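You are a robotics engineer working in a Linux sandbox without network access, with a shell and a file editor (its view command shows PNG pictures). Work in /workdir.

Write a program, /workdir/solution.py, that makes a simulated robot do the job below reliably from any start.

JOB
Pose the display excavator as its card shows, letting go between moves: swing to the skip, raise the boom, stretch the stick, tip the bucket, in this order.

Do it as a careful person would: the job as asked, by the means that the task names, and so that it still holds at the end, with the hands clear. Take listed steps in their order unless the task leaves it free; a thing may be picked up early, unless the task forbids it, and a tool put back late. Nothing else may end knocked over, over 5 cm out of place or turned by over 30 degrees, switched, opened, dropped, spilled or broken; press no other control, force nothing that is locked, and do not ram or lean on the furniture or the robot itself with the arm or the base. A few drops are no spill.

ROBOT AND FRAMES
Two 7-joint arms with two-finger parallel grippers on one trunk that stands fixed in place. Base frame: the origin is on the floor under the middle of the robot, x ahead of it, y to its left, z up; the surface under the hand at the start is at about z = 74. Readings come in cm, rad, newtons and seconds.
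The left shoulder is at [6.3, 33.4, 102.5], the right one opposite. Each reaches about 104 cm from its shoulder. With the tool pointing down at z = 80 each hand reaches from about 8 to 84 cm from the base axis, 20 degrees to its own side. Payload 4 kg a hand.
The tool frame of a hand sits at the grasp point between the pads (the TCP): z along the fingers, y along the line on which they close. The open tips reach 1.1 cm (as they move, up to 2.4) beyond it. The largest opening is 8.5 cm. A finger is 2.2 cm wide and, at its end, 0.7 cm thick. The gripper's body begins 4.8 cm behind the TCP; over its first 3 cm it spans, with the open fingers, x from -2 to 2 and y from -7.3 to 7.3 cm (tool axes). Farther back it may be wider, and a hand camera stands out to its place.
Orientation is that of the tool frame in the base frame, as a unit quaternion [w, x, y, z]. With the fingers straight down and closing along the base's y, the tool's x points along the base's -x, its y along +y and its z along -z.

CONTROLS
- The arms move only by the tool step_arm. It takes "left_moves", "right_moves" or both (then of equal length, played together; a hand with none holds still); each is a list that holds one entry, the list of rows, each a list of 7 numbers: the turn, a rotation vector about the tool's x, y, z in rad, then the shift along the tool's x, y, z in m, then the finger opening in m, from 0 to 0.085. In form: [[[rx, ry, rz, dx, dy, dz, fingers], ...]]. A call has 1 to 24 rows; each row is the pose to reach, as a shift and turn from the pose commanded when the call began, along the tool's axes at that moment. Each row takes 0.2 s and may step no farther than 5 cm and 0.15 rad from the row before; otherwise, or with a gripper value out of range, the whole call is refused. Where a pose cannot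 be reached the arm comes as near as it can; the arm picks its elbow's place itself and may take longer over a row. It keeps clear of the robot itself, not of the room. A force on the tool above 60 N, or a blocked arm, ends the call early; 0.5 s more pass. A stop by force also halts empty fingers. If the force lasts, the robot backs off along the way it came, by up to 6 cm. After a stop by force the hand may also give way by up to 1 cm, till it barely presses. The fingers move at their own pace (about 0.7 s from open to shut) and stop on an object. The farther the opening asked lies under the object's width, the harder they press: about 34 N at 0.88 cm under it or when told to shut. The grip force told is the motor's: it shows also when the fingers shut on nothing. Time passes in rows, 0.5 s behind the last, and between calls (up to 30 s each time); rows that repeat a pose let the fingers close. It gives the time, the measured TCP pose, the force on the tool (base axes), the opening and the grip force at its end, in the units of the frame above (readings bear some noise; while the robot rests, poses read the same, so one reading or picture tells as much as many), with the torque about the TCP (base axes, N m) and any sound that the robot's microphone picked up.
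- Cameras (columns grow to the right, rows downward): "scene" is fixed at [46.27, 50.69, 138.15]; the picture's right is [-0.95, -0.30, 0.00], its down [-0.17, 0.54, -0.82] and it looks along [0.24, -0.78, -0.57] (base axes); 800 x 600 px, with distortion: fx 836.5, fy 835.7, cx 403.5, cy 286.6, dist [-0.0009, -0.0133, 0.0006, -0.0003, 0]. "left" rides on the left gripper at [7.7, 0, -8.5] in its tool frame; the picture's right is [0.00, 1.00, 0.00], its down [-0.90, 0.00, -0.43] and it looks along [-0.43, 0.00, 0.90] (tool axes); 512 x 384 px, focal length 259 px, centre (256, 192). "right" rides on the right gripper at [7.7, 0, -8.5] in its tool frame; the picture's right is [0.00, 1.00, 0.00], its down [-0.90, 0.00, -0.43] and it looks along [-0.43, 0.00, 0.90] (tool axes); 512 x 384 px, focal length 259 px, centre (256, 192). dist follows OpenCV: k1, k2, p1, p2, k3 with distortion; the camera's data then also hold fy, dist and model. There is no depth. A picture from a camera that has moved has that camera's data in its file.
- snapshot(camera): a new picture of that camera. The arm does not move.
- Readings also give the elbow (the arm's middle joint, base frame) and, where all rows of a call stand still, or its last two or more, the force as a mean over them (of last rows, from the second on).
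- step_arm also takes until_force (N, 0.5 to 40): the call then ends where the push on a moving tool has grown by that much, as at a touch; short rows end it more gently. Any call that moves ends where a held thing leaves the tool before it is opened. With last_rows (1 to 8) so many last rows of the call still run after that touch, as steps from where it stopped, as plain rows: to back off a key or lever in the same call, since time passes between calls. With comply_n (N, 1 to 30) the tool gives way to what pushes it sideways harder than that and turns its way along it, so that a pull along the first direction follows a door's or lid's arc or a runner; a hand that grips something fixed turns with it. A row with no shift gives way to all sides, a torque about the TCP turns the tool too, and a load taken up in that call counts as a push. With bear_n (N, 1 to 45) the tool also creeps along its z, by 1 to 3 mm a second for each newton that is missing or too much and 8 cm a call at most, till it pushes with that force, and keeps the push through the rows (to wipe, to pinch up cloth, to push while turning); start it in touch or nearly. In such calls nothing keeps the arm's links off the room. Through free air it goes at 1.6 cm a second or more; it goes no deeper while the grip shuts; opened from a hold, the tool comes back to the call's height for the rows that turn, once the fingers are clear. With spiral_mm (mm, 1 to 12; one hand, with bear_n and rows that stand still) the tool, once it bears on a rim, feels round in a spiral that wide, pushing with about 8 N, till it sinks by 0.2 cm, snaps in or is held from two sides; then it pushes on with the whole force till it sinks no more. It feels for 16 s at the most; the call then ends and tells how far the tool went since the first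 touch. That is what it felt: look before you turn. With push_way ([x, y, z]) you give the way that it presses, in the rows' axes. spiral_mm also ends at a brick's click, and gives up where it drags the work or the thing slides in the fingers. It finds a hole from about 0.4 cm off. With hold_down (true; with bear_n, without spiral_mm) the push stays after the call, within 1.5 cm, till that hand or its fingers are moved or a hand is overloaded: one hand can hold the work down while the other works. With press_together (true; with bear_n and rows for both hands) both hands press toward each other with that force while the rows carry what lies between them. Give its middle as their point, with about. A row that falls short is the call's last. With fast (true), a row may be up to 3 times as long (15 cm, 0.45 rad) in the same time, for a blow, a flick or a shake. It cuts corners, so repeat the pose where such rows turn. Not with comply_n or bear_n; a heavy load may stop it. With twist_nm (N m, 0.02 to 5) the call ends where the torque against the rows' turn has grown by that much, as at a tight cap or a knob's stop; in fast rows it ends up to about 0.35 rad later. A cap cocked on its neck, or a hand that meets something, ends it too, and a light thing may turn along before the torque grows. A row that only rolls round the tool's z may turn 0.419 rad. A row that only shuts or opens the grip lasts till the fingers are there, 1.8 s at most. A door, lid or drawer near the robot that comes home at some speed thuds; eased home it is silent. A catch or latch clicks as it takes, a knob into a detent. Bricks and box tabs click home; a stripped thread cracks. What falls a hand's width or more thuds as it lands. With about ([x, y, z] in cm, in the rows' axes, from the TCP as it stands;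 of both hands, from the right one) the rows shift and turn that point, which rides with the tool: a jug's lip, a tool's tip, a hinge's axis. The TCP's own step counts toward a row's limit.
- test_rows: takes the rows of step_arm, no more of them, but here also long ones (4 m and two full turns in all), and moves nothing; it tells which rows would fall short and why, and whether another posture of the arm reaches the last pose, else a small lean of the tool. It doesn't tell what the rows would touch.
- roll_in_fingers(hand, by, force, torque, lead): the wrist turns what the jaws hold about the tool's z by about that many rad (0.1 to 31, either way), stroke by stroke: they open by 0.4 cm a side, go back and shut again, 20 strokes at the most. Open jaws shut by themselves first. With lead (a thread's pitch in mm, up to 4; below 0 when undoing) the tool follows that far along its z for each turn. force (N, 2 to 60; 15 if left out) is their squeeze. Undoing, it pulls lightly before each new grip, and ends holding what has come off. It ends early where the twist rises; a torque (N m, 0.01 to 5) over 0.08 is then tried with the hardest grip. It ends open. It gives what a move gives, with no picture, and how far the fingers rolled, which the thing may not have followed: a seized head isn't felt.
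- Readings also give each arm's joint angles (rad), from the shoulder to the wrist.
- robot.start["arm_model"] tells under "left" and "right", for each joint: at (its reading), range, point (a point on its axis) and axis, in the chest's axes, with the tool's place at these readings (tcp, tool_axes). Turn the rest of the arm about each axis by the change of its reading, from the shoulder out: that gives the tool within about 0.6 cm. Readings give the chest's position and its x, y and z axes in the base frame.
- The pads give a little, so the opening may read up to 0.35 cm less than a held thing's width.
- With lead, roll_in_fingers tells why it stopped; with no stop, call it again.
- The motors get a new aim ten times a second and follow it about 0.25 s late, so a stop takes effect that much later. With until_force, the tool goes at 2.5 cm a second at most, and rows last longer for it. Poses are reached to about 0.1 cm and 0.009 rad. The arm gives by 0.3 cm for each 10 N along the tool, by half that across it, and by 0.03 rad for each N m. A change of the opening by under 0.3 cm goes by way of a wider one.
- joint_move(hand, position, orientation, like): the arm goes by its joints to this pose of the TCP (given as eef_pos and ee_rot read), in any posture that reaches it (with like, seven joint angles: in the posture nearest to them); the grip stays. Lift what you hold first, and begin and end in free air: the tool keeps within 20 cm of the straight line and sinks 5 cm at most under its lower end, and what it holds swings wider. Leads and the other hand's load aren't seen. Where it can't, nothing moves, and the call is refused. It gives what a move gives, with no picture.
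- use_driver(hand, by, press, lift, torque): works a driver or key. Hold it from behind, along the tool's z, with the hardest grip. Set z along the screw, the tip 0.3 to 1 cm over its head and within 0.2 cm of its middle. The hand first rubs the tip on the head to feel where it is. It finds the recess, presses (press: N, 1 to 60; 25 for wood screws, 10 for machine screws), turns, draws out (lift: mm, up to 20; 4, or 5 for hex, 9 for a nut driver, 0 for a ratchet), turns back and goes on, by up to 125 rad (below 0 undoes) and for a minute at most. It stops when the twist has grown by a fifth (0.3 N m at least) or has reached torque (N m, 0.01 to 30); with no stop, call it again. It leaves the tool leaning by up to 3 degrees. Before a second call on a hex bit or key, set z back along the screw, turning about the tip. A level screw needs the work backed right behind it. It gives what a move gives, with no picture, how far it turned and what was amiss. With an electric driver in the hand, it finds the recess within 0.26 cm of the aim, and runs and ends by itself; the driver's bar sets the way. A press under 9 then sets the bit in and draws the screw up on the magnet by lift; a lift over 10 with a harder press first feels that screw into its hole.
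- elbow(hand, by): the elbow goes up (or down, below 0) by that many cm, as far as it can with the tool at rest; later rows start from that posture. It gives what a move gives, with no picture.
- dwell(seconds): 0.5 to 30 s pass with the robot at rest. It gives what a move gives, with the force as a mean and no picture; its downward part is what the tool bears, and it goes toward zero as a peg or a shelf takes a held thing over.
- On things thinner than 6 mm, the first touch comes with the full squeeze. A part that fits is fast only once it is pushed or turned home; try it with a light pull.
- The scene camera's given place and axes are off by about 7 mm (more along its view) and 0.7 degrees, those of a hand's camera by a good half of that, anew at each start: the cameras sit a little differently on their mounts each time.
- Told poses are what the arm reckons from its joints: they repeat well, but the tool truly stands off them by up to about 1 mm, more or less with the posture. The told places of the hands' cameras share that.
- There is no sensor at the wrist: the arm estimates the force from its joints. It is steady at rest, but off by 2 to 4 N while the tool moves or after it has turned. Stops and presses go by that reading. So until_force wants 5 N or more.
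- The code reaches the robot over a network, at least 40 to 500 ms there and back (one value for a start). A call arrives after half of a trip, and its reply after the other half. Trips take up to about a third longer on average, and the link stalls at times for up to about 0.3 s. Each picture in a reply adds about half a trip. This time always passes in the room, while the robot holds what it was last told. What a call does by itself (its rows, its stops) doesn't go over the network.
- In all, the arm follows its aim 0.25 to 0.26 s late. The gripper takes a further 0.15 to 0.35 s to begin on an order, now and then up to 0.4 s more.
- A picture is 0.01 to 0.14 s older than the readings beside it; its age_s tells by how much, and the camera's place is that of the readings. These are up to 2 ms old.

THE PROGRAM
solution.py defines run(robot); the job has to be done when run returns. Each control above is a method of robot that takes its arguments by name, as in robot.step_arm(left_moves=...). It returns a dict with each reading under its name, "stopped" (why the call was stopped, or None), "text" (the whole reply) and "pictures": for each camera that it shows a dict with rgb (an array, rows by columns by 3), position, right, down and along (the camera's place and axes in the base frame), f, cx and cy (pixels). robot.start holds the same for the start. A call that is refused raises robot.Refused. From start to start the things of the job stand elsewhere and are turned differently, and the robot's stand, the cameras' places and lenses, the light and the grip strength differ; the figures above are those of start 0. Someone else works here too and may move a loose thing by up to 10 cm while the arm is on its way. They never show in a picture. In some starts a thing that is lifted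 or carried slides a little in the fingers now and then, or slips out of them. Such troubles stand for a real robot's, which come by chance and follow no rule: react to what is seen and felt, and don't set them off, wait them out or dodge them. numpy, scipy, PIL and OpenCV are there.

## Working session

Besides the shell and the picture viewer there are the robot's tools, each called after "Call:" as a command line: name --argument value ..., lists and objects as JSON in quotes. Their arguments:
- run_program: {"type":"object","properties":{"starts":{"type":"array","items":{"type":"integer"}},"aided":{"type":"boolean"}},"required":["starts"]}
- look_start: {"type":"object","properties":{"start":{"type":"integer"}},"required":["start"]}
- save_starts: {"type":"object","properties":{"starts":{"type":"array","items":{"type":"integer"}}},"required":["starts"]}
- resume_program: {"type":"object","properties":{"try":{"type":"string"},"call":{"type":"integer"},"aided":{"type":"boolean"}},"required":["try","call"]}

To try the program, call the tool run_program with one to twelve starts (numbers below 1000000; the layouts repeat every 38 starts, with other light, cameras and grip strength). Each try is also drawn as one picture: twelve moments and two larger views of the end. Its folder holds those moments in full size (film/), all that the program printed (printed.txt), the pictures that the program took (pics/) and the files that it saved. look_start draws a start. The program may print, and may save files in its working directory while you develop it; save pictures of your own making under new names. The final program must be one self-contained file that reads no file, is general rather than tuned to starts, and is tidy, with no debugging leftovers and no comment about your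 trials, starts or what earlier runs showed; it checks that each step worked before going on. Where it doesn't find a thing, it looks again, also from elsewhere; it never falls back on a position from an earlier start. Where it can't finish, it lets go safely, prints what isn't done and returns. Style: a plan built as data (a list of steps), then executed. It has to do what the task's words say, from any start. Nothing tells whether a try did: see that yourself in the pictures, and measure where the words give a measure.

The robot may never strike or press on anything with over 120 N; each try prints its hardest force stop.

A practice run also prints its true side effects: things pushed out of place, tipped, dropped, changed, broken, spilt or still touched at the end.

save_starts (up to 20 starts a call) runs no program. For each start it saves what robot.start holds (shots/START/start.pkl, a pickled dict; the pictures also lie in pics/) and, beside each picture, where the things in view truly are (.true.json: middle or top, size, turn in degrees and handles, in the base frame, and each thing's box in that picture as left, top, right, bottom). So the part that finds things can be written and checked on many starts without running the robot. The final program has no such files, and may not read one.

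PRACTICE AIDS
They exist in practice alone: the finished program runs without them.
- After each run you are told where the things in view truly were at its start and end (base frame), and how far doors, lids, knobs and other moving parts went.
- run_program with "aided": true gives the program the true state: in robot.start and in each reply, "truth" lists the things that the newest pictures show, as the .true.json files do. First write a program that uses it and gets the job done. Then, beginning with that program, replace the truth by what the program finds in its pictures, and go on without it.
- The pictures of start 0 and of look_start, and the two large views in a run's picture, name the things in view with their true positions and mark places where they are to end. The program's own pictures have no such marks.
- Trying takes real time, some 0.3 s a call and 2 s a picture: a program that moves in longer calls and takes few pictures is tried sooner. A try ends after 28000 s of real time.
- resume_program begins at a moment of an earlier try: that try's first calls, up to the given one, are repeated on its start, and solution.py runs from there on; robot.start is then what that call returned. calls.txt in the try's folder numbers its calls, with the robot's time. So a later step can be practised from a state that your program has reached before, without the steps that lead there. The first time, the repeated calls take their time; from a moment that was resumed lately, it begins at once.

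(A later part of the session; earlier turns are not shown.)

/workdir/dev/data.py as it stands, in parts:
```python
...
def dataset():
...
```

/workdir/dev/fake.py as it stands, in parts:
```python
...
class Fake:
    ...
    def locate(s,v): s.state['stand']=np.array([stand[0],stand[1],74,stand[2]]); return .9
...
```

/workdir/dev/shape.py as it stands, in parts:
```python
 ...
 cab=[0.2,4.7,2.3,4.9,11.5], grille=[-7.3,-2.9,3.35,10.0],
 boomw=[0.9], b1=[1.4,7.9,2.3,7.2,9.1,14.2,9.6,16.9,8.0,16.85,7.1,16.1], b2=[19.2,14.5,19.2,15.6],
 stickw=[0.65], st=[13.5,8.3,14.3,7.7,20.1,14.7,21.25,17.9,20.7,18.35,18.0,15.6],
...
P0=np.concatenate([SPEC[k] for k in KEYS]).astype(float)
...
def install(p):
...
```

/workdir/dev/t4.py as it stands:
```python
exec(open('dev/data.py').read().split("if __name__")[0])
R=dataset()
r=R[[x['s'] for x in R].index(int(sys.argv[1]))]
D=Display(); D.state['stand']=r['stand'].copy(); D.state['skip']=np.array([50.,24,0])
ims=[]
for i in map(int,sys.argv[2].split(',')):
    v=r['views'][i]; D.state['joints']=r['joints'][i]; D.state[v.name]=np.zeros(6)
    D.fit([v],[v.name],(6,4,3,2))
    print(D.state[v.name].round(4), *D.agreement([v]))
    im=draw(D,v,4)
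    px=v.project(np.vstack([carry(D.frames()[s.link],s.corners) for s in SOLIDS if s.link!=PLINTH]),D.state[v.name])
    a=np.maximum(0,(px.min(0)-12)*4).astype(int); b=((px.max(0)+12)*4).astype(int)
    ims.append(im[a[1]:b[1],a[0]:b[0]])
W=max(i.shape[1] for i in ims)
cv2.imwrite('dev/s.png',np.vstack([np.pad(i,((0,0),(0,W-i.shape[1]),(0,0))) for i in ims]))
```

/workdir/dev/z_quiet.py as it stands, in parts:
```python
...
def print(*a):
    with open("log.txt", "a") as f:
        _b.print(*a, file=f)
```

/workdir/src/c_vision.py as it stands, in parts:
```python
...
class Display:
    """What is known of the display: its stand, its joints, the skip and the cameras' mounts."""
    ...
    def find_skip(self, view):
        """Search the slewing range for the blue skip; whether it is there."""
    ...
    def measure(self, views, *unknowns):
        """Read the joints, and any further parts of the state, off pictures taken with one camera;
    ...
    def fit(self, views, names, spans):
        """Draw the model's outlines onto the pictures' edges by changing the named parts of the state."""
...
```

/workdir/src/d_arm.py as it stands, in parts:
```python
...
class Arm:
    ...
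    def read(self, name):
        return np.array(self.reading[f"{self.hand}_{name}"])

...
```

View /workdir/dev/s.png

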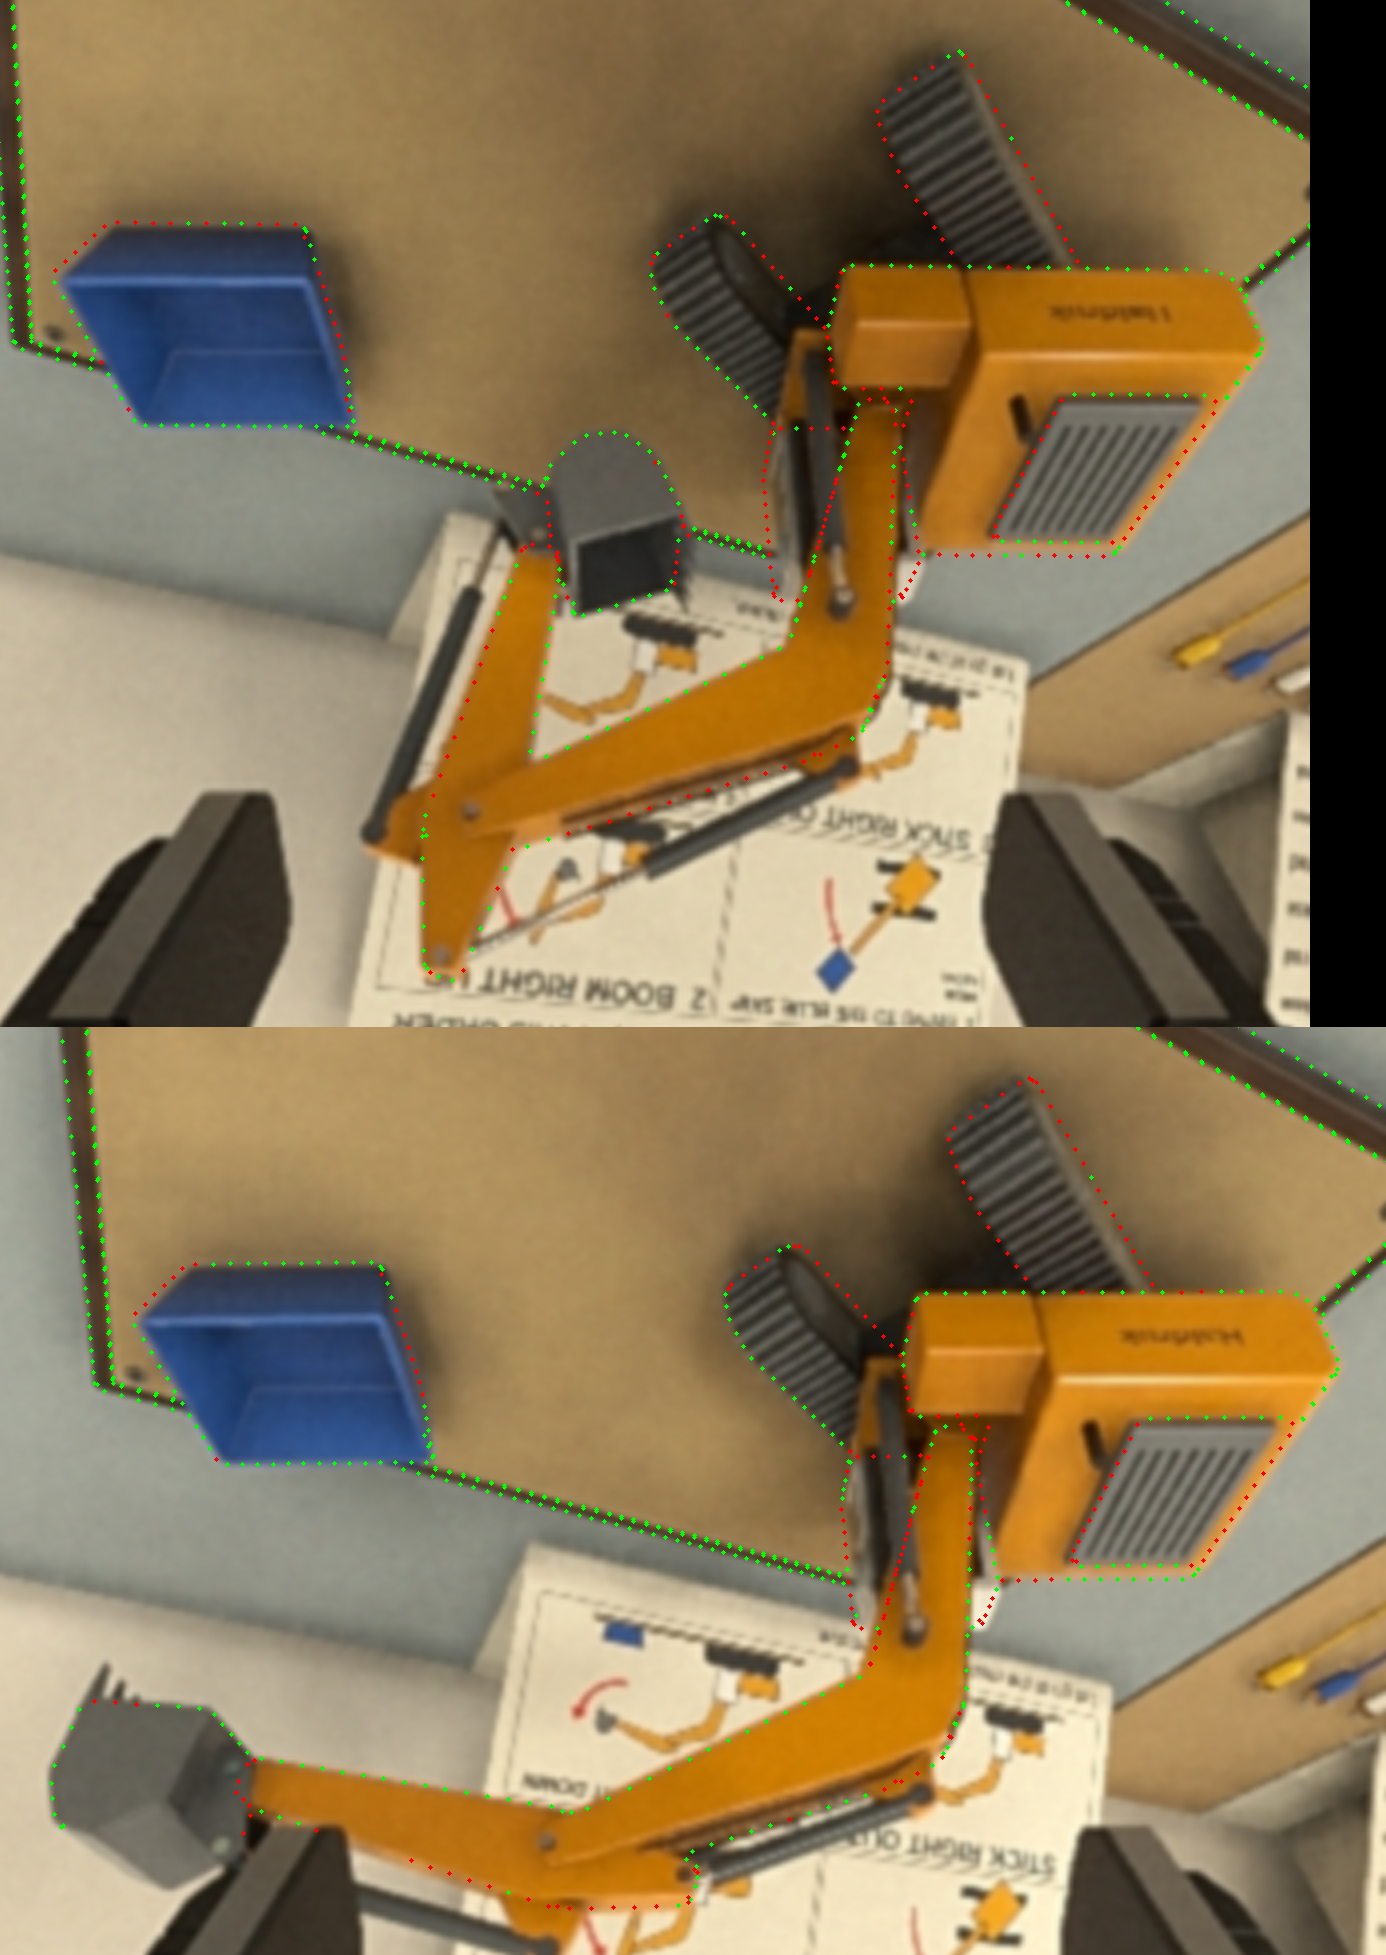

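```bash
cd /workdir && sed -i 's/\*D.agreement(\[v\]))/D.agreement([v],1).round(2))/' dev/t4.py && sed -i 's/b1=\[1.4,7.9,2.3,7.2,9.1,14.2,9.6,16.9,8.0,16.85,7.1,16.1\]/b1=[1.15,7.95,2.82,7.59,9.28,14.1,9.15,17.29,7.2,16.4]/' dev/shape.py && python dev/shape.py > /dev/null && python dev/shape.py | sed -n 10,43p && cat > dev/t9.py <<'EOF'
exec(open('dev/shape.py').read().split("if __name__")[0])
np.set_printoptions(suppress=True,linewidth=200)
if sys.argv[1]=='new': install(P0)
E=[];S=[]
for r in dataset()[8:]:
    D=Display(); V=r['views']; D.locate(V[:1]); D.find_skip(V[0]); D.fit(V[:1],['stand','skip'],(12,8,6,4,3)); D.measure(V[:3],'stand','skip')
    e=D.state['stand']-r['stand']; e[3]=(e[3]+180)%360-180; S.append(e); row=[]
    for v,j in zip(V[3:],r['joints'][3:]):
        D.state['joints']=j.copy(); D.measure([v]); row.append(D.state['joints']-j)
    E.append(row)
print(sys.argv[1],np.mean(S,0).round(2),np.std(S,0).round(2)); print(np.c_[np.mean(E,0),np.std(E,0)].round(2))
EOF
(python dev/t9.py old > dev/o0.txt & python dev/t9.py new > dev/o1.txt; wait); cat dev/o0.txt dev/o1.txt
```

```text
9 2 found 0.938 <1px 0.873 <.5 0.762
0 dark 19632 found 0.98 <1 0.93 <.5 0.81
1 sand 31355 found 0.99 <1 0.99 <.5 0.97
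2 blue 7615 found 0.98 <1 0.87 <.5 0.73
3 dark 5819 found 0.72 <1 0.59 <.5 0.46
4 dark 3709 found 0.83 <1 0.73 <.5 0.61
5 orange 8358 found 0.95 <1 0.91 <.5 0.76
6 orange 2899 found 0.96 <1 0.81 <.5 0.53
7 white 4326 found 0.79 <1 0.68 <.5 0.55
8 grey 6095 found 0.97 <1 0.9 <.5 0.74
9 orange 6957 found 0.86 <1 0.71 <.5 0.55
10 orange 3837 found 0.9 <1 0.79 <.5 0.64
11 orange 6020 found 0.94 <1 0.85 <.5 0.68
12 grey 4467 found 0.88 <1 0.8 <.5 0.63
13 grey 1046 found 0.87 <1 0.69 <.5 0.48
base [-11.48, 29.46, -10.95, 16.19, 1.38]
sand [-10.77, 28.78, -10.19, 15.57, 1.4]
skip [3.11, 2.64, 4.02, 3.4, 4.79]
skipat [50.06, 24.0, -0.37]
track [6.82, 7.94, 2.54, 3.92, 5.1, 3.15, 5.25]
house [4.64, -7.88, -8.41, -0.09, 5.72, 6.25, 8.91, 9.54]
tool [3.4, -2.37, 8.18]
cab [0.03, 4.49, 2.44, 4.8, 11.67]
grille [-6.93, -2.64, 3.38, 9.95]
boomw [0.76]
b1 [1.1, 7.91, 2.84, 7.59, 9.28, 14.1, 9.1, 17.25, 7.21, 16.4]
b2 [19.2, 14.43, 19.21, 15.69]
stickw [0.64]
st [13.77, 8.56, 14.7, 7.88, 20.04, 14.16, 21.51, 17.99, 20.88, 18.36, 18.16, 15.7]
buw [1.99]
bu [10.03, 9.6, 9.83, 7.26, 10.29, 6.03, 11.48, 5.57, 13.02, 6.41, 13.48, 9.13]
earw [0.9]
ear [13.09, 6.06, 14.62, 5.55, 14.46, 7.77, 13.42, 8.83]
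(0, 'left') [ 1.536e-01 -2.351e-01  7.739e-01 -1.000e-04  2.000e-04  1.900e-03]Traceback (most recent call last):
Traceback (most recent call last):
  File "/workdir/dev/t9.py", line 1, in <module>
    exec(open('dev/shape.py').read().split("if __name__")[0])
    ~~~~^^^^^^^^^^^^^^^^^^^^^^^^^^^^^^^^^^^^^^^^^^^^^^^^^^^^^
  File "<string>", line 1
    exec(open('dev/data.py').read().split("
                                          ^
SyntaxError: unterminated string literal (detected at line 1)
  File "/workdir/dev/t9.py", line 1, in <module>
    exec(open('dev/shape.py').read().split("if __name__")[0])
    ~~~~^^^^^^^^^^^^^^^^^^^^^^^^^^^^^^^^^^^^^^^^^^^^^^^^^^^^^
  File "<string>", line 1
    exec(open('dev/data.py').read().split("
                                          ^
SyntaxError: unterminated string literal (detected at line 1)
```

```bash
cd /workdir && sed -i '1s/.*/exec(open("dev\/shape.py").read().rsplit("if __name__",1)[0])/' dev/t9.py && head -2 dev/t9.py && (python dev/t9.py old > dev/o0.txt 2>&1 & python dev/t9.py new > dev/o1.txt 2>&1; wait); cat dev/o0.txt dev/o1.txt; python dev/t4.py 22 5,6
```

```text
exec(open("dev/shape.py").read().rsplit("if __name__",1)[0])
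np.set_printoptions(suppress=True,linewidth=200)
old [-0.07 -0.01  0.04 -0.02] [0.05 0.04 0.03 0.1 ]
[[-0.1   0.03 -0.02  1.17  0.01  0.06  0.07  0.47]
 [-0.11 -0.02  0.1  -1.1   0.01  0.07  0.08  0.61]
 [-0.09 -0.03  0.18 -0.99  0.02  0.07  0.22  0.6 ]
 [-0.09  0.    0.28 -1.9   0.01  0.09  0.11  0.37]]
new [-0.06 -0.01  0.04 -0.07] [0.05 0.04 0.03 0.1 ]
[[-0.13  0.08 -0.03  1.    0.02  0.06  0.05  0.39]
 [-0.1  -0.02  0.1  -1.16  0.03  0.05  0.06  0.53]
 [-0.08 -0.02  0.07 -0.66  0.02  0.07  0.23  0.79]
 [-0.09  0.02  0.13 -1.24  0.01  0.08  0.11  0.25]]
[-0.2563 -0.0904  0.163  -0.0078 -0.0081 -0.0034] [0.83 0.83 0.72 0.88 0.45 0.95 0.81]
[-0.267  -0.1209  0.1853 -0.0057 -0.0077 -0.0037] [0.85 0.79 0.75 0.77 0.47 0.96 0.86]
```

```bash
cd /workdir; ls; ls dev; wc -l src/*.py; cat dev/build.sh; cat src/a_head.py src/b_model.py
```

```text
__pycache__
dev
pics
runs
shots
solution.py
src
start0
ba.py
build.sh
card.png
data.py
exp2.py
explore1.py
fake.py
geo.py
kin.py
lib.py
m1.py
m2.py
mounts.pkl
o0.txt
o1.txt
reach.py
rect.py
s.png
s2.png
shape.json
shape.py
sheet.py
sheet0.png
sheet1.png
sheet2.png
sheet3.png
sheet4.png
sheet5.png
sheet6.png
sum.sh
t1.py
t2.py
t3.py
t4.py
t5.py
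t6.py
t7.py
t8.py
t9.py
tr.py
tv.py
x0.npy
z_log.py
z_quiet.py
   64 src/a_head.py
   89 src/b_model.py
  215 src/c_vision.py
  237 src/d_arm.py
  236 src/e_job.py
  841 total
#!/bin/sh
cd /workdir
if [ "$1" = final ]; then cat src/[a-e]_*.py > solution.py; else cat src/[a-e]_*.py dev/z_log.py "$@" > solution.py; fi
python -m py_compile solution.py
"""Pose the display excavator: swing to the skip, raise the boom, stretch the stick, tip the bucket.

A solid model of the display is fitted to camera pictures to find where it stands and how its
joints are set.  Each move is a light grip on one part, an arc about that part's hinge, a release
and a fresh look.  Lengths are in cm, the excavator's angles in degrees, the robot's in rad.
"""
from dataclasses import dataclass
from itertools import product

import cv2
import numpy as np
from scipy.optimize import least_squares
from scipy.spatial import ConvexHull, cKDTree
from scipy.spatial.transform import Rotation

TABLE_HEIGHT = 74.0
UP = np.array([0.0, 0.0, 1.0])


class Unfinished(Exception):
    """The job cannot go on."""


# ---------------------------------------------------------------- poses

def unit(vector):
    return np.asarray(vector, float) / np.linalg.norm(vector)


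def pose(axes=np.eye(3), origin=(0, 0, 0)):
    matrix = np.eye(4)
    matrix[:3, :3], matrix[:3, 3] = axes, origin
    return matrix


def shift(x, y, z):
    return pose(origin=(x, y, z))


def turn(axis, degrees, centre=(0, 0, 0)):
    axes = cv2.Rodrigues(np.radians(degrees) * np.asarray(axis, float))[0]
    return pose(axes, centre - axes @ centre)


def carry(frame, points):
    return points @ frame[:3, :3].T + frame[:3, 3]


def gap(a, b):
    """Distance and angle between two poses."""
    return (np.linalg.norm(a[:3, 3] - b[:3, 3]),
            Rotation.from_matrix(a[:3, :3].T @ b[:3, :3]).magnitude())


def between(a, b, stride=3.0, sweep=0.12):
    """Evenly spaced poses that lead straight from a to b."""
    distance, angle = gap(a, b)
    count = int(max(1, np.ceil(distance / stride), np.ceil(angle / sweep)))
    spin = Rotation.from_matrix(a[:3, :3].T @ b[:3, :3]).as_rotvec()
    return [pose(a[:3, :3] @ Rotation.from_rotvec(spin * t).as_matrix(),
                 a[:3, 3] + (b[:3, 3] - a[:3, 3]) * t)
            for t in np.arange(1, count + 1) / count]


# ---------------------------------------------------------------- the display's shape
# Its frame lies on the table under the slewing ring: x along the tracks, y to their left, z up.
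# Parts are drawn in the folded pose, from which the joint angles are counted.

HOUSE, BOOM, STICK, BUCKET, TRACKS, PLINTH, SKIP = range(7)
HINGES = {BOOM: (1.8, 0, 7.5), STICK: (19.0, 0, 15.0), BUCKET: (13.95, 0, 7.9)}
TRAVEL = {HOUSE: (-15, 75), BOOM: (0, 26), STICK: (0, 85), BUCKET: (0, 70)}
PLINTH_SKEW = 26.0

# For each paint, a mix of red, green and blue that is higher on it than beside it.
CONTRAST = {"orange": (1.0, 0, -1.6), "blue": (-1.2, 0, 1.0), "sand": (0.6, 0.6, 0),
            "dark": (-0.4, -0.4, -0.4), "white": (0, 0, 1.0), "grey": (-1.0, 0, 0)}
ALIKE = {"grey": ("dark", "blue"), "dark": ("grey", "blue")}


class Solid:
    """A convex part between two outlines with matching corners."""

    def __init__(self, link, paint, near, far):
        self.link, self.paint = link, paint
        near, far = np.array(near, float), np.array(far, float)
        self.corners = np.vstack([near, far])
        self.planes = np.unique(ConvexHull(self.corners).equations.round(5), axis=0)
        starts = np.vstack([near, far, near])
        ends = np.vstack([np.roll(near, 1, 0), np.roll(far, 1, 0), far])
        counts = np.ceil(np.linalg.norm(ends - starts, axis=1) / 0.6).astype(int)
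        self.edge_points = np.vstack([a + np.outer((np.arange(n) + 0.5) / n, b - a)
                                      for a, b, n in zip(starts, ends, counts)])
        self.edge_ways = np.repeat([unit(b - a) for a, b in zip(starts, ends)], counts, axis=0)
        inward = self.corners.mean(0) - self.edge_points
        self.inner_points = self.edge_points + 0.4 * inward / np.linalg.norm(inward, axis=1, keepdims=True)

    def depth(self, eye, rays):
        """How far each ray goes before it meets the part; infinite where it misses."""
        outside = self.planes[:, :3] @ eye + self.planes[:, 3]
        slope = rays @ self.planes[:, :3].T
        reach = -outside / np.where(np.abs(slope) < 1e-9, 1e-9, slope)
        enter = np.where(slope <= -1e-9, reach, 0).max(1)
        leave = np.where(slope > -1e-9, reach, np.inf).min(1)
        return np.where(enter < leave, enter, np.inf)


def prism(link, paint, sides, outline):
    return Solid(link, paint, *[[(x, y, z) for x, z in outline] for y in sides])


def block(link, paint, xs, ys, zs):
    return prism(link, paint, ys, [(xs[0], zs[0]), (xs[1], zs[0]), (xs[1], zs[1]), (xs[0], zs[1])])


def rectangle(x, y, z):
    return [(-x, -y, z), (x, -y, z), (x, y, z), (-x, y, z)]


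TRACK = [(-6.8, 1.45), (6.8, 1.45), (7.93, 2.5), (7.93, 3.93), (6.8, 5.09), (-6.8, 5.09),
         (-7.93, 3.93), (-7.93, 2.5)]
SOLIDS = [
    block(PLINTH, "dark", (-11.45, 29.47), (-10.95, 16.18), (0, 1.39)),
    block(PLINTH, "sand", (-10.77, 28.79), (-10.2, 15.56), (1.39, 1.41)),
    Solid(SKIP, "blue", rectangle(3.19, 2.63, 1.41), rectangle(4.0, 3.4, 4.8)),
    prism(TRACKS, "dark", (-5.26, -3.15), TRACK),
    prism(TRACKS, "dark", (3.15, 5.26), TRACK),
    prism(HOUSE, "orange", (-4.65, 4.65),
          [(-7.88, 5.73), (-0.08, 5.73), (-0.08, 9.52), (-7.88, 9.52), (-8.4, 8.92), (-8.4, 6.25)]),
    block(HOUSE, "orange", (-0.08, 3.39), (-4.65, -2.37), (5.73, 8.16)),
    block(HOUSE, "white", (0.04, 4.47), (2.42, 4.8), (5.73, 11.68)),
    block(HOUSE, "grey", (-6.93, -2.65), (-3.38, 3.38), (9.52, 9.95)),
    prism(BOOM, "orange", (-0.76, 0.76),
          [(1.15, 7.95), (2.82, 7.59), (9.28, 14.1), (9.15, 17.29), (7.2, 16.4)]),
    prism(BOOM, "orange", (-0.76, 0.76), [(9.28, 14.1), (19.2, 14.43), (19.2, 15.69), (9.15, 17.29)]),
    prism(STICK, "orange", (-0.64, 0.64),
          [(13.77, 8.57), (14.71, 7.88), (20.03, 14.15), (21.52, 17.99), (20.87, 18.37), (18.14, 15.68)]),
    prism(BUCKET, "grey", (-2.0, 2.0),
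          [(10.05, 9.6), (9.83, 7.29), (10.31, 6.0), (11.52, 5.56), (13.03, 6.41), (13.48, 9.13)]),
    prism(BUCKET, "grey", (-0.93, 0.93), [(12.99, 6.15), (14.61, 5.58), (14.46, 7.89), (13.4, 8.81)]),
]


def link_frames(stand, joints, skip):
    """Frames of all links, from (x, y, z, heading), the joint angles and the skip's
    (bearing, distance, twist)."""
    tracks = shift(*stand[:3]) @ turn(UP, stand[3])
    frames = [tracks @ turn(UP, joints[HOUSE])]
    for link in (BOOM, STICK, BUCKET):
        frames.append(frames[-1] @ turn((0, -1, 0), joints[link], HINGES[link]))
    return np.array(frames + [tracks, tracks @ turn(UP, PLINTH_SKEW),
                              tracks @ turn(UP, skip[0]) @ shift(skip[1], 0, 0) @ turn(UP, skip[2])])
```

```bash
cd /workdir; cat src/c_vision.py
```

```text
# ---------------------------------------------------------------- seeing

class View:
    """One picture with its camera."""

    def __init__(self, name, picture):
        self.name = name
        axes = np.array([picture["right"], picture["down"], picture["along"]]).T
        self.camera = pose(Rotation.from_matrix(axes).as_matrix(), picture["position"])
        self.focal = np.array([picture["f"], picture.get("fy", picture["f"])])
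        self.centre = np.array([picture["cx"], picture["cy"]]) - 0.5
        self.radial = np.array(picture.get("dist", (0, 0)))[:2]
        self.rgb = cv2.GaussianBlur(np.asarray(picture["rgb"], np.float32), (0, 0), 0.7)
        self.size = np.array(self.rgb.shape[1::-1])
        red, green, blue = np.moveaxis(self.rgb + 4, 2, 0)
        self.masks = {"orange": (blue < 0.36 * red) & (green > 0.45 * red) & (green < 0.85 * red),
                      "blue": (red < 0.6 * blue) & (green < 0.75 * blue)}

    def placed(self, mount):
        """The camera's pose, corrected for how it sits on its mount."""
        return self.camera @ pose(cv2.Rodrigues(np.array(mount[3:], float))[0], mount[:3])

    def project(self, points, mount=np.zeros(6)):
        camera = self.placed(mount)
        local = (points - camera[:3, 3]) @ camera[:3, :3]
        flat = local[..., :2] / np.maximum(local[..., 2:], 1e-3)
        spread = np.minimum((flat ** 2).sum(-1, keepdims=True), 1.0)
        flat = flat * (1 + spread * (self.radial[0] + spread * self.radial[1]))
        return flat * self.focal + self.centre

    def shows(self, pixels):
        """Whether pixels lie in the picture, clear of the hand's own open fingers."""
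        inside = ((pixels > 3) & (pixels < self.size - 4)).all(-1)
        if self.name == "scene":
            return inside
        flat = (pixels - self.centre) / self.focal
        across, down = np.abs(flat[..., 0]), flat[..., 1]
        return inside & ((across < 0.29) | (down < np.maximum(0.12, across - 0.4))) & (down < 0.62)

    def painted(self, paint, points):
        """Whether the picture has that paint where the points fall."""
        pixels = self.project(points)
        cells = np.clip(pixels + 0.5, 0, self.size - 1).astype(int)
        return self.masks[paint][cells[..., 1], cells[..., 0]] & self.shows(pixels)

    def outline(self, frames, mount):
        """Visible points of the parts' outlines: link, point, pixel, inward normal, contrast."""
        owner = np.concatenate([np.full(len(s.edge_points), i) for i, s in enumerate(SOLIDS)])
        local = np.vstack([s.edge_points for s in SOLIDS])
        points = np.vstack([carry(frames[s.link], s.edge_points) for s in SOLIDS])
        ways = np.vstack([s.edge_ways @ frames[s.link][:3, :3].T for s in SOLIDS])
        pixels = self.project(points, mount)
        along = self.project(points + 0.1 * ways, mount) - pixels
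        normals = along[:, ::-1] * (1, -1) / (np.linalg.norm(along, axis=1, keepdims=True) + 1e-9)
        camera = self.placed(mount)
        beside = np.vstack([pixels + 1.2 * normals, pixels - 1.2 * normals])
        rays = np.c_[(beside - self.centre) / self.focal, np.ones(len(beside))] @ camera[:3, :3].T
        depths = np.array([s.depth(carry(np.linalg.inv(frames[s.link]), camera[:3, 3]),
                                   rays @ frames[s.link][:3, :3]) for s in SOLIDS])
        depths = depths.reshape(len(SOLIDS), 2, -1)
        first = np.where(np.isfinite(depths.min(0)), depths.argmin(0), -1)
        on_part = np.isfinite(depths[owner, :, np.arange(len(owner))]).T
        inner, outer = np.where(on_part[0], first, first[::-1])
        behind = np.where(on_part[0], *depths.min(0)[::-1])
        differs = np.array([[other not in (s.paint, *ALIKE.get(s.paint, ()))
                             for other in [t.paint for t in SOLIDS] + [None]] for s in SOLIDS])
        keep = ((on_part[0] != on_part[1]) & (inner == owner) & differs[owner, outer]
                & (behind > (points - camera[:3, 3]) @ camera[:3, 2] - 0.5) & self.shows(pixels))
        normals *= np.where(on_part[0], 1, -1)[:, None]
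        links = np.array([s.link for s in SOLIDS])[owner]
        mixes = np.array([CONTRAST[s.paint] for s in SOLIDS])[owner]
        return links[keep], local[keep], pixels[keep], normals[keep], mixes[keep]

    def find_edges(self, pixels, normals, mixes, span):
        """The offset along each normal to the likeliest edge, and whether there is one."""
        if not len(pixels):
            return np.zeros(0), np.zeros(0, bool)
        offsets = np.arange(-span - 1.0, span + 1.1, 0.5)
        grid = (pixels[:, None] + offsets[:, None] * normals[:, None]).astype(np.float32)
        colours = cv2.remap(self.rgb, grid, None, cv2.INTER_LINEAR, borderMode=cv2.BORDER_REPLICATE)
        level = np.einsum("nkc,nc->nk", colours, mixes)
        rise = (level[:, 2:] - level[:, :-2]) / self.rgb.mean()
        before, middle, after = rise[:, :-2], rise[:, 1:-1], rise[:, 2:]
        merit = np.where((middle >= before) & (middle > after) & (middle > 0.035), middle, 0)
        merit = merit * np.exp(-(offsets[2:-2] / span) ** 2)
        best = np.arange(len(pixels)), merit.argmax(1)
        bend = np.minimum(before[best] - 2 * middle[best] + after[best], -1e-6)
        fine = np.clip((before[best] - after[best]) / (2 * bend), -0.5, 0.5)
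        return offsets[2:-2][best[1]] + 0.5 * fine, merit[best] > 0


class Display:
    """What is known of the display: its stand, its joints, the skip and the cameras' mounts."""

    LEEWAY = {"stand": (3, 3, 2, 10), "joints": (10, 10, 10, 10), "skip": (10, 3, 10),
              "left": (0.3, 0.3, 0.6, 0.006, 0.006, 0.006),
              "right": (0.3, 0.3, 0.6, 0.006, 0.006, 0.006)}

    def __init__(self):
        self.state = {name: np.zeros(len(leeway)) for name, leeway in self.LEEWAY.items()}

    def frames(self, **changes):
        state = {**self.state, **changes}
        return link_frames(state["stand"], state["joints"], state["skip"])

    def middle(self):
        """A point amid the excavator and its arm."""
        return carry(self.frames()[HOUSE], np.array([10.0, 0, 9 + self.state["joints"][BOOM] / 6]))

    def locate(self, views):
        """Search the robot's surroundings for the folded excavator's orange silhouette.
        Gives the share of it that the best picture shows."""
        body = np.vstack([s.inner_points[::4 if s.link == HOUSE else 2]
                          for s in SOLIDS if s.paint == "orange"])
        bare = np.array([(x, y, 6) for x in range(-10, 7, 2) for y in (-9, 9)]
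                        + [(x, y, 15) for x in range(10, 25, 2) for y in (-6, 6)]
                        + [(-12, y, 6) for y in range(-6, 7, 2)])

        def share(points, stands):
            x, y, z = points.T
            c, s = np.cos(np.radians(stands[:, 2:])), np.sin(np.radians(stands[:, 2:]))
            placed = np.stack(np.broadcast_arrays(
                stands[:, :1] + c * x - s * y, stands[:, 1:2] + s * x + c * y, TABLE_HEIGHT + z), -1)
            return np.array([view.painted("orange", placed).mean(1) for view in views])

        def match(stands):
            return (share(body, stands) - share(bare, stands)).sum(0)

        grid = np.array(list(product(range(15, 106, 3), range(-96, 97, 3), range(0, 360, 12))))
        core = np.array(list(product((-6, -3, 0), (-3, 0, 3), [8])))
        grid = grid[share(core, grid).any(0)]
        if not len(grid):
            return 0.0
        scores = np.concatenate([match(part) for part in np.array_split(grid, 1 + len(grid) // 2000)])
        stands = grid[np.argsort(-scores)[:12]]
        for scale in (1.0, 1.0, 0.5, 0.25, 0.12):
            moves = np.array(list(product(range(-2, 3), repeat=3))) * (scale, scale, 4 * scale)
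            stands = np.array([(s + moves)[match(s + moves).argmax()] for s in stands])
        best = stands[match(stands).argmax()]
        self.state["stand"] = np.insert(best, 2, TABLE_HEIGHT)
        return share(body, best[None]).max()

    def find_skip(self, view):
        """Search the slewing range for the blue skip; whether it is there."""
        points = next(s for s in SOLIDS if s.link == SKIP).inner_points
        places = np.array(list(product(np.arange(*TRAVEL[HOUSE], 1.5), np.arange(14, 34, 0.7), [0])))
        clouds = np.array([carry(self.frames(skip=place)[SKIP], points) for place in places])
        scores = view.painted("blue", clouds).mean(1)
        self.state["skip"] = places[scores >= 0.97 * scores.max()].mean(0)
        return scores.max() > 0.5

    def agreement(self, views, within, **changes):
        """For each link, the share of its outline that lies on an edge; low if little of it shows."""
        frames = self.frames(**changes)
        hits, counts = np.zeros((2, len(frames)))
        for view in views:
            links, _, pixels, normals, mixes = view.outline(frames, self.state[view.name])
            offsets, found = view.find_edges(pixels, normals, mixes, within + 2)
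            hits += np.bincount(links, found & (np.abs(offsets) < within), len(frames))
            counts += np.bincount(links, minlength=len(frames))
        return hits / np.maximum(counts, 25)

    def agrees(self, views, links, within=1.0):
        return (self.agreement(views, within)[list(links)] > 0.55).all()

    def scan(self, views, link):
        """Set a joint to the angle, of its whole travel, that the pictures bear out best."""
        angles = np.arange(TRAVEL[link][0], TRAVEL[link][1] + 1, 2.0)
        trials = np.tile(self.state["joints"], (len(angles), 1))
        trials[:, link] = angles
        self.state["joints"] = max(trials, key=lambda trial: self.agreement(views, 1.5, joints=trial)[link])

    def measure(self, views, *unknowns):
        """Read the joints, and any further parts of the state, off pictures taken with one camera;
        whether the pictures bear the result out."""
        names = [views[0].name, *unknowns]
        self.fit(views, names, (12, 8, 6, 4))
        self.fit(views, names + ["joints"], (6, 4, 3, 2))
        for link in TRAVEL:
            if not self.agrees(views, [link]):
                self.scan(views, link)
                self.fit(views, names + ["joints"], (6, 4, 3, 2))
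        return self.agrees(views, [*TRAVEL, PLINTH])

    def fit(self, views, names, spans):
        """Draw the model's outlines onto the pictures' edges by changing the named parts of the state."""
        leeway = np.concatenate([self.LEEWAY[name] for name in names])
        first = np.concatenate([self.state[name] for name in names])
        cuts = np.cumsum([len(self.LEEWAY[name]) for name in names])[:-1]

        def changed(x):
            return {**self.state, **dict(zip(names, np.split(first + x * leeway, cuts)))}

        def misses(x, matches, scale):
            state = changed(x)
            frames = self.frames(**state)
            errors = np.concatenate([
                ((view.project(np.einsum("nij,nj->ni", frames[links, :3, :3], local) + frames[links, :3, 3],
                               state[view.name]) - targets) * normals).sum(1)
                for view, links, local, targets, normals in matches])
            softened = np.sign(errors) * scale * np.sqrt(np.log1p((errors / scale) ** 2))
            return np.r_[softened, x]

        x = np.zeros(len(first))
        for span in spans:
            matches = []
            for view in views:
                links, local, pixels, normals, mixes = view.outline(self.frames(), self.state[view.name])
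                offsets, found = view.find_edges(pixels, normals, mixes, span)
                targets = pixels + offsets[:, None] * normals
                matches.append((view, links[found], local[found], targets[found], normals[found]))
            x = least_squares(misses, x, args=(matches, span / 4), max_nfev=8).x
            self.state = changed(x)
```

```bash
cd /workdir; cat src/d_arm.py
```

```text
# ---------------------------------------------------------------- the arms

FULL_OPENING = 8.5
CAMERA = pose(Rotation.from_matrix([[0, -0.9, -0.43], [1, 0, 0], [0, -0.43, 0.9]]).as_matrix(),
              (7.7, 0, -8.5))

# Balls that enclose the hand, as x, y, z and radius in the tool frame.
HAND_BALLS = np.array([(0, 4.6, 0, 2.0), (0, -4.6, 0, 2.0), (0, 4.6, -4.5, 3.2), (0, -4.6, -4.5, 3.2),
                       (0, 0, -9, 4.5), (7.7, 0, -8.5, 2.8), (5, 0, -15, 4.5), (-5, 0, -10, 2.8),
                       (0, 0, -16, 4.8), (0, 0, -23, 4.8)])
LINK_RADIUS = 6.0


class Arm:
    """One arm: its kinematics, its readings and its elementary moves."""

    def __init__(self, robot, hand):
        self.robot, self.hand = robot, hand
        model = robot.start["arm_model"][hand]
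        chest = pose(np.array(robot.start["chest axes"]).T, robot.start["chest position"])
        self.zero = np.array(model["at"])
        self.low, self.high = np.array(model["range"]).T
        self.points = carry(chest, np.array(model["point"]))
        self.axes = np.array([unit(chest[:3, :3] @ axis) for axis in model["axis"]])
        self.tool = chest @ pose(np.array(model["tool_axes"]).T, model["tcp"])
        self.shoulder = self.points[1]
        self.reading = robot.start
        self.aim, self.opening = self.measured(), FULL_OPENING
        self.parked = False

    def read(self, name):
        return np.array(self.reading[f"{self.hand}_{name}"])

    def measured(self):
        return pose(Rotation.from_quat(np.roll(self.read("ee_rot"), -1)).as_matrix(), self.read("eef_pos"))

    def posture(self):
        return self.read("joint angles")

    def forward(self, postures):
        """Tool poses, joint points and joint axes for an array of postures."""
        moved = np.tile(np.eye(4), (len(postures), 1, 1))
        points, axes = [], []
        for point, axis, angle in zip(self.points, self.axes, (postures - self.zero).T):
            points.append(moved[:, :3, :3] @ point + moved[:, :3, 3])
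            axes.append(moved[:, :3, :3] @ axis)
            cross, angle = np.cross(np.eye(3), axis), angle[:, None, None]
            moved[:, :3, :3] @= np.eye(3) + np.sin(angle) * cross + (1 - np.cos(angle)) * (cross @ cross)
            moved[:, :3, 3] = points[-1] - moved[:, :3, :3] @ point
        return moved @ self.tool, np.stack(points, 1), np.stack(axes, 1)

    def solve(self, postures, goal, rounds):
        """Postures near the given ones that put the tool at the goal, and which of them do."""
        for _ in range(rounds):
            tools, points, axes = self.forward(postures)
            spin = Rotation.from_matrix(goal[:3, :3] @ tools[:, :3, :3].transpose(0, 2, 1)).as_rotvec()
            error = np.c_[(goal[:3, 3] - tools[:, :3, 3]) / 30, spin]
            rates = np.concatenate([np.cross(axes, tools[:, None, :3, 3] - points) / 30, axes], 2)
            change = (rates @ np.linalg.solve(rates.transpose(0, 2, 1) @ rates + 2e-3 * np.eye(6),
                                              error[..., None]))[..., 0]
            postures = postures + change / np.maximum(1, 2 * np.abs(change).max(1, keepdims=True))
        return postures, np.linalg.norm(error, axis=1) < 0.004

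    def slack(self, postures):
        """The least distance of any joint from its limit."""
        return np.minimum(postures - self.low, self.high - postures).min(-1)

    def balls(self, postures):
        """Centres and radii of balls round the base, the upper arm, the forearm and the hand."""
        tools, points, _ = self.forward(postures)
        links = [points[:, a] + t * (points[:, b] - points[:, a])
                 for a, b in ((0, 1), (1, 3), (3, 5)) for t in (0.2, 0.4, 0.6, 0.8, 1.0)]
        hand = HAND_BALLS[:, :3] @ tools[:, :3, :3].transpose(0, 2, 1) + tools[:, None, :3, 3]
        return (np.concatenate([np.stack(links, 1), hand], 1),
                np.r_[np.full(len(links), LINK_RADIUS), HAND_BALLS[:, 3]])

    def rows(self, poses):
        local = [np.linalg.inv(self.aim) @ p for p in poses]
        return [[[*Rotation.from_matrix(p[:3, :3]).as_rotvec().tolist(), *(p[:3, 3] / 100).tolist(),
                  self.opening / 100] for p in local]]

    def follow(self, poses, **limits):
        """Lead the tool through poses; whether it got to the last."""
        self.parked = False
        for first in range(0, len(poses), 24):
            part = poses[first:first + 24]
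            self.reading = self.robot.step_arm(**{f"{self.hand}_moves": self.rows(part)}, **limits)
            self.aim = part[-1]
            distance, angle = gap(self.aim, self.measured())
            if self.reading["stopped"] or distance > 0.8 or angle > 0.08:
                self.aim = self.measured()
                return False
        return True

    def slide(self, goal, force=10):
        """Go straight to a pose, stopping at a touch."""
        return self.follow(between(self.aim, goal, stride=0.5), until_force=force)

    def set_fingers(self, opening):
        self.opening = float(np.clip(opening, 0, FULL_OPENING))
        self.follow([self.aim] * 4)

    def can_follow(self, poses):
        reply = self.robot.test_rows(**{f"{self.hand}_moves": self.rows(poses)})
        return "every row is in reach" in reply["text"]

    def travel(self, route):
        """Go by the joints through postures, in legs short enough to keep to the planned line."""
        self.parked = False
        for goal in route:
            start = self.posture()
            legs = int(np.ceil(np.abs((goal - start) * (1, 1, 1, 1, 0.7, 0.7, 0.4)).max() / 0.7))
            for posture in np.linspace(start, goal, legs + 1)[1:]:
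                tool = self.forward(posture[None])[0][0]
                try:
                    self.reading = self.robot.joint_move(
                        hand=self.hand, position=tool[:3, 3].tolist(), like=posture.tolist(),
                        orientation=np.roll(Rotation.from_matrix(tool[:3, :3]).as_quat(), 1).tolist())
                except self.robot.Refused:
                    return False
                self.aim = self.measured()
                if self.reading["stopped"] or np.abs(self.posture() - posture).max() > 0.3:
                    return False
        return True

    def picture(self):
        self.robot.dwell(seconds=0.5)
        return View(self.hand, self.robot.snapshot(camera=self.hand)["pictures"][self.hand])


class Planner:
    """Chooses a hand and a posture for a tool path, and brings the hand there clear of the room."""

    def __init__(self, robot):
        self.arms = [Arm(robot, "left"), Arm(robot, "right")]
        self.random = np.random.default_rng(0)
        self.frames = None

    def other(self, arm):
        return self.arms[1 - self.arms.index(arm)]

    def room_clearance(self, arm, postures):
        """Distance from the tables' loads, the cards and wall behind the plinth, and the arm itself."""
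        centres, radii = arm.balls(postures)
        hand = slice(-len(HAND_BALLS), None)
        height = centres[..., 2] - TABLE_HEIGHT
        own = (np.linalg.norm(centres[:, hand, None] - centres[:, None, :9], axis=-1)
               - radii[hand, None] - radii[:9])
        if self.frames is None:
            room = height - 20
        else:
            back = carry(np.linalg.inv(self.frames[PLINTH]), centres)[..., 1]
            room = np.minimum.reduce([height - 5, 32 - back, np.maximum(17 - back, height - 26)])
        return np.minimum.reduce([(room - radii)[:, 5:].min(1), own.min((1, 2)),
                                  (centres[:, hand, 0] - radii[hand] - arm.shoulder[0]).min(1)])

    def free_clearance(self, arm, postures):
        """As room_clearance, but also from the excavator and the other arm."""
        centres, radii = arm.balls(postures)
        others, other_radii = self.other(arm).balls(self.other(arm).posture()[None])
        clear = cKDTree(others[0]).query(centres)[0] - other_radii.max() - 2
        if self.frames is not None:
            parts = np.vstack([carry(self.frames[s.link], s.edge_points[::3]) for s in SOLIDS if s.link != PLINTH])
            clear = np.minimum(clear, cKDTree(parts).query(centres, distance_upper_bound=25)[0] - 2)
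        return np.minimum((clear - radii).min(1), self.room_clearance(arm, postures))

    def postures(self, arm, path):
        """The best few postures from which the arm can follow a tool path, each with its cost."""
        if np.linalg.norm(path[0][:3, 3] - arm.shoulder) > 100:
            return []
        seeds = np.vstack([arm.posture() + self.random.normal(0, 0.4, (40, 7)),
                           self.random.uniform(arm.low, arm.high, (260, 7))])
        starts, solved = arm.solve(seeds, path[0], 30)
        starts = (starts + np.pi) % (2 * np.pi) - np.pi
        starts = starts[solved & (arm.slack(starts) > 0.05)]
        if not len(starts):
            return []
        now, slack, clear = starts, np.inf, np.inf
        for tool in path:
            now, solved = arm.solve(now, tool, 7)
            slack = np.minimum(slack, np.where(solved, arm.slack(now), -1))
            clear = np.minimum(clear, self.room_clearance(arm, now))
        low_elbow = np.maximum(0, arm.shoulder[2] + 12 - arm.forward(starts)[1][:, 3, 2])
        costs = (10 * np.maximum(0, 0.28 - slack) + 0.15 * np.maximum(0, 6 - clear) + 0.06 * low_elbow
                 + 0.15 * np.abs(starts - arm.posture()).sum(1))
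        return [(costs[i], starts[i]) for i in np.argsort(costs) if slack[i] > 0.02 and clear[i] > 0][:3]

    def route(self, arm, goal):
        """Postures that lead to the goal through free air, or None."""
        start = arm.posture()
        at_ends = self.free_clearance(arm, np.array([start, goal]))
        if at_ends[1] < 0:
            return None
        shares = np.linspace(0, 1, 16)[:, None, None]
        needed = np.minimum(4.0, at_ends[:, None, None] - 0.3 + 5 * shares[..., 0])
        for spread, count in ((0.0, 1), (0.25, 120), (0.5, 200), (0.9, 300)):
            vias = np.clip((start + goal) / 2 + self.random.normal(0, spread, (count, 7)),
                           arm.low + 0.1, arm.high - 0.1)
            for end, least in zip((start, goal), needed):
                if len(vias):
                    clear = self.free_clearance(arm, (end + shares * (vias - end)).reshape(-1, 7))
                    vias = vias[(clear.reshape(len(shares), -1) >= least).all(0)]
            if len(vias):
                lengths = np.linalg.norm(vias - start, axis=1) + np.linalg.norm(vias - goal, axis=1)
                return [vias[lengths.argmin()], goal] if spread else [goal]
        return None

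    def park(self, arm):
        """Draw a hand back to its own side, pointing down."""
        if arm.parked:
            return True
        place = shift(arm.shoulder[0] + 22, arm.shoulder[1] + np.copysign(22, arm.shoulder[1]), TABLE_HEIGHT + 36)
        options = [option for yaw in range(0, 360, 90)
                   for option in self.postures(arm, [place @ turn(UP, yaw) @ turn((0, 1, 0), 180)])]
        for _, posture in sorted(options, key=lambda option: option[0]):
            route = self.route(arm, posture)
            if route and arm.travel(route):
                arm.parked = True
                break
        return arm.parked

    def reach(self, choices, arms=None):
        """Bring a hand to the first pose of one of the (penalty, path) choices, if need be by way of
        its parking place.  Gives the arm and the number of the choice, or None twice."""
        for _ in range(2):
            options = [(cost + penalty + 1.5 * arm.parked, arm, posture, number)
                       for arm in arms or self.arms for number, (penalty, path) in enumerate(choices)
                       for cost, posture in self.postures(arm, path)]
            for _, arm, posture, number in sorted(options, key=lambda option: option[0])[:20]:
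                route = self.park(self.other(arm)) and self.route(arm, posture)
                if route and arm.travel(route) and arm.can_follow(choices[number][1]):
                    return arm, number
            for arm in self.arms:
                self.park(arm)
        return None, None
```

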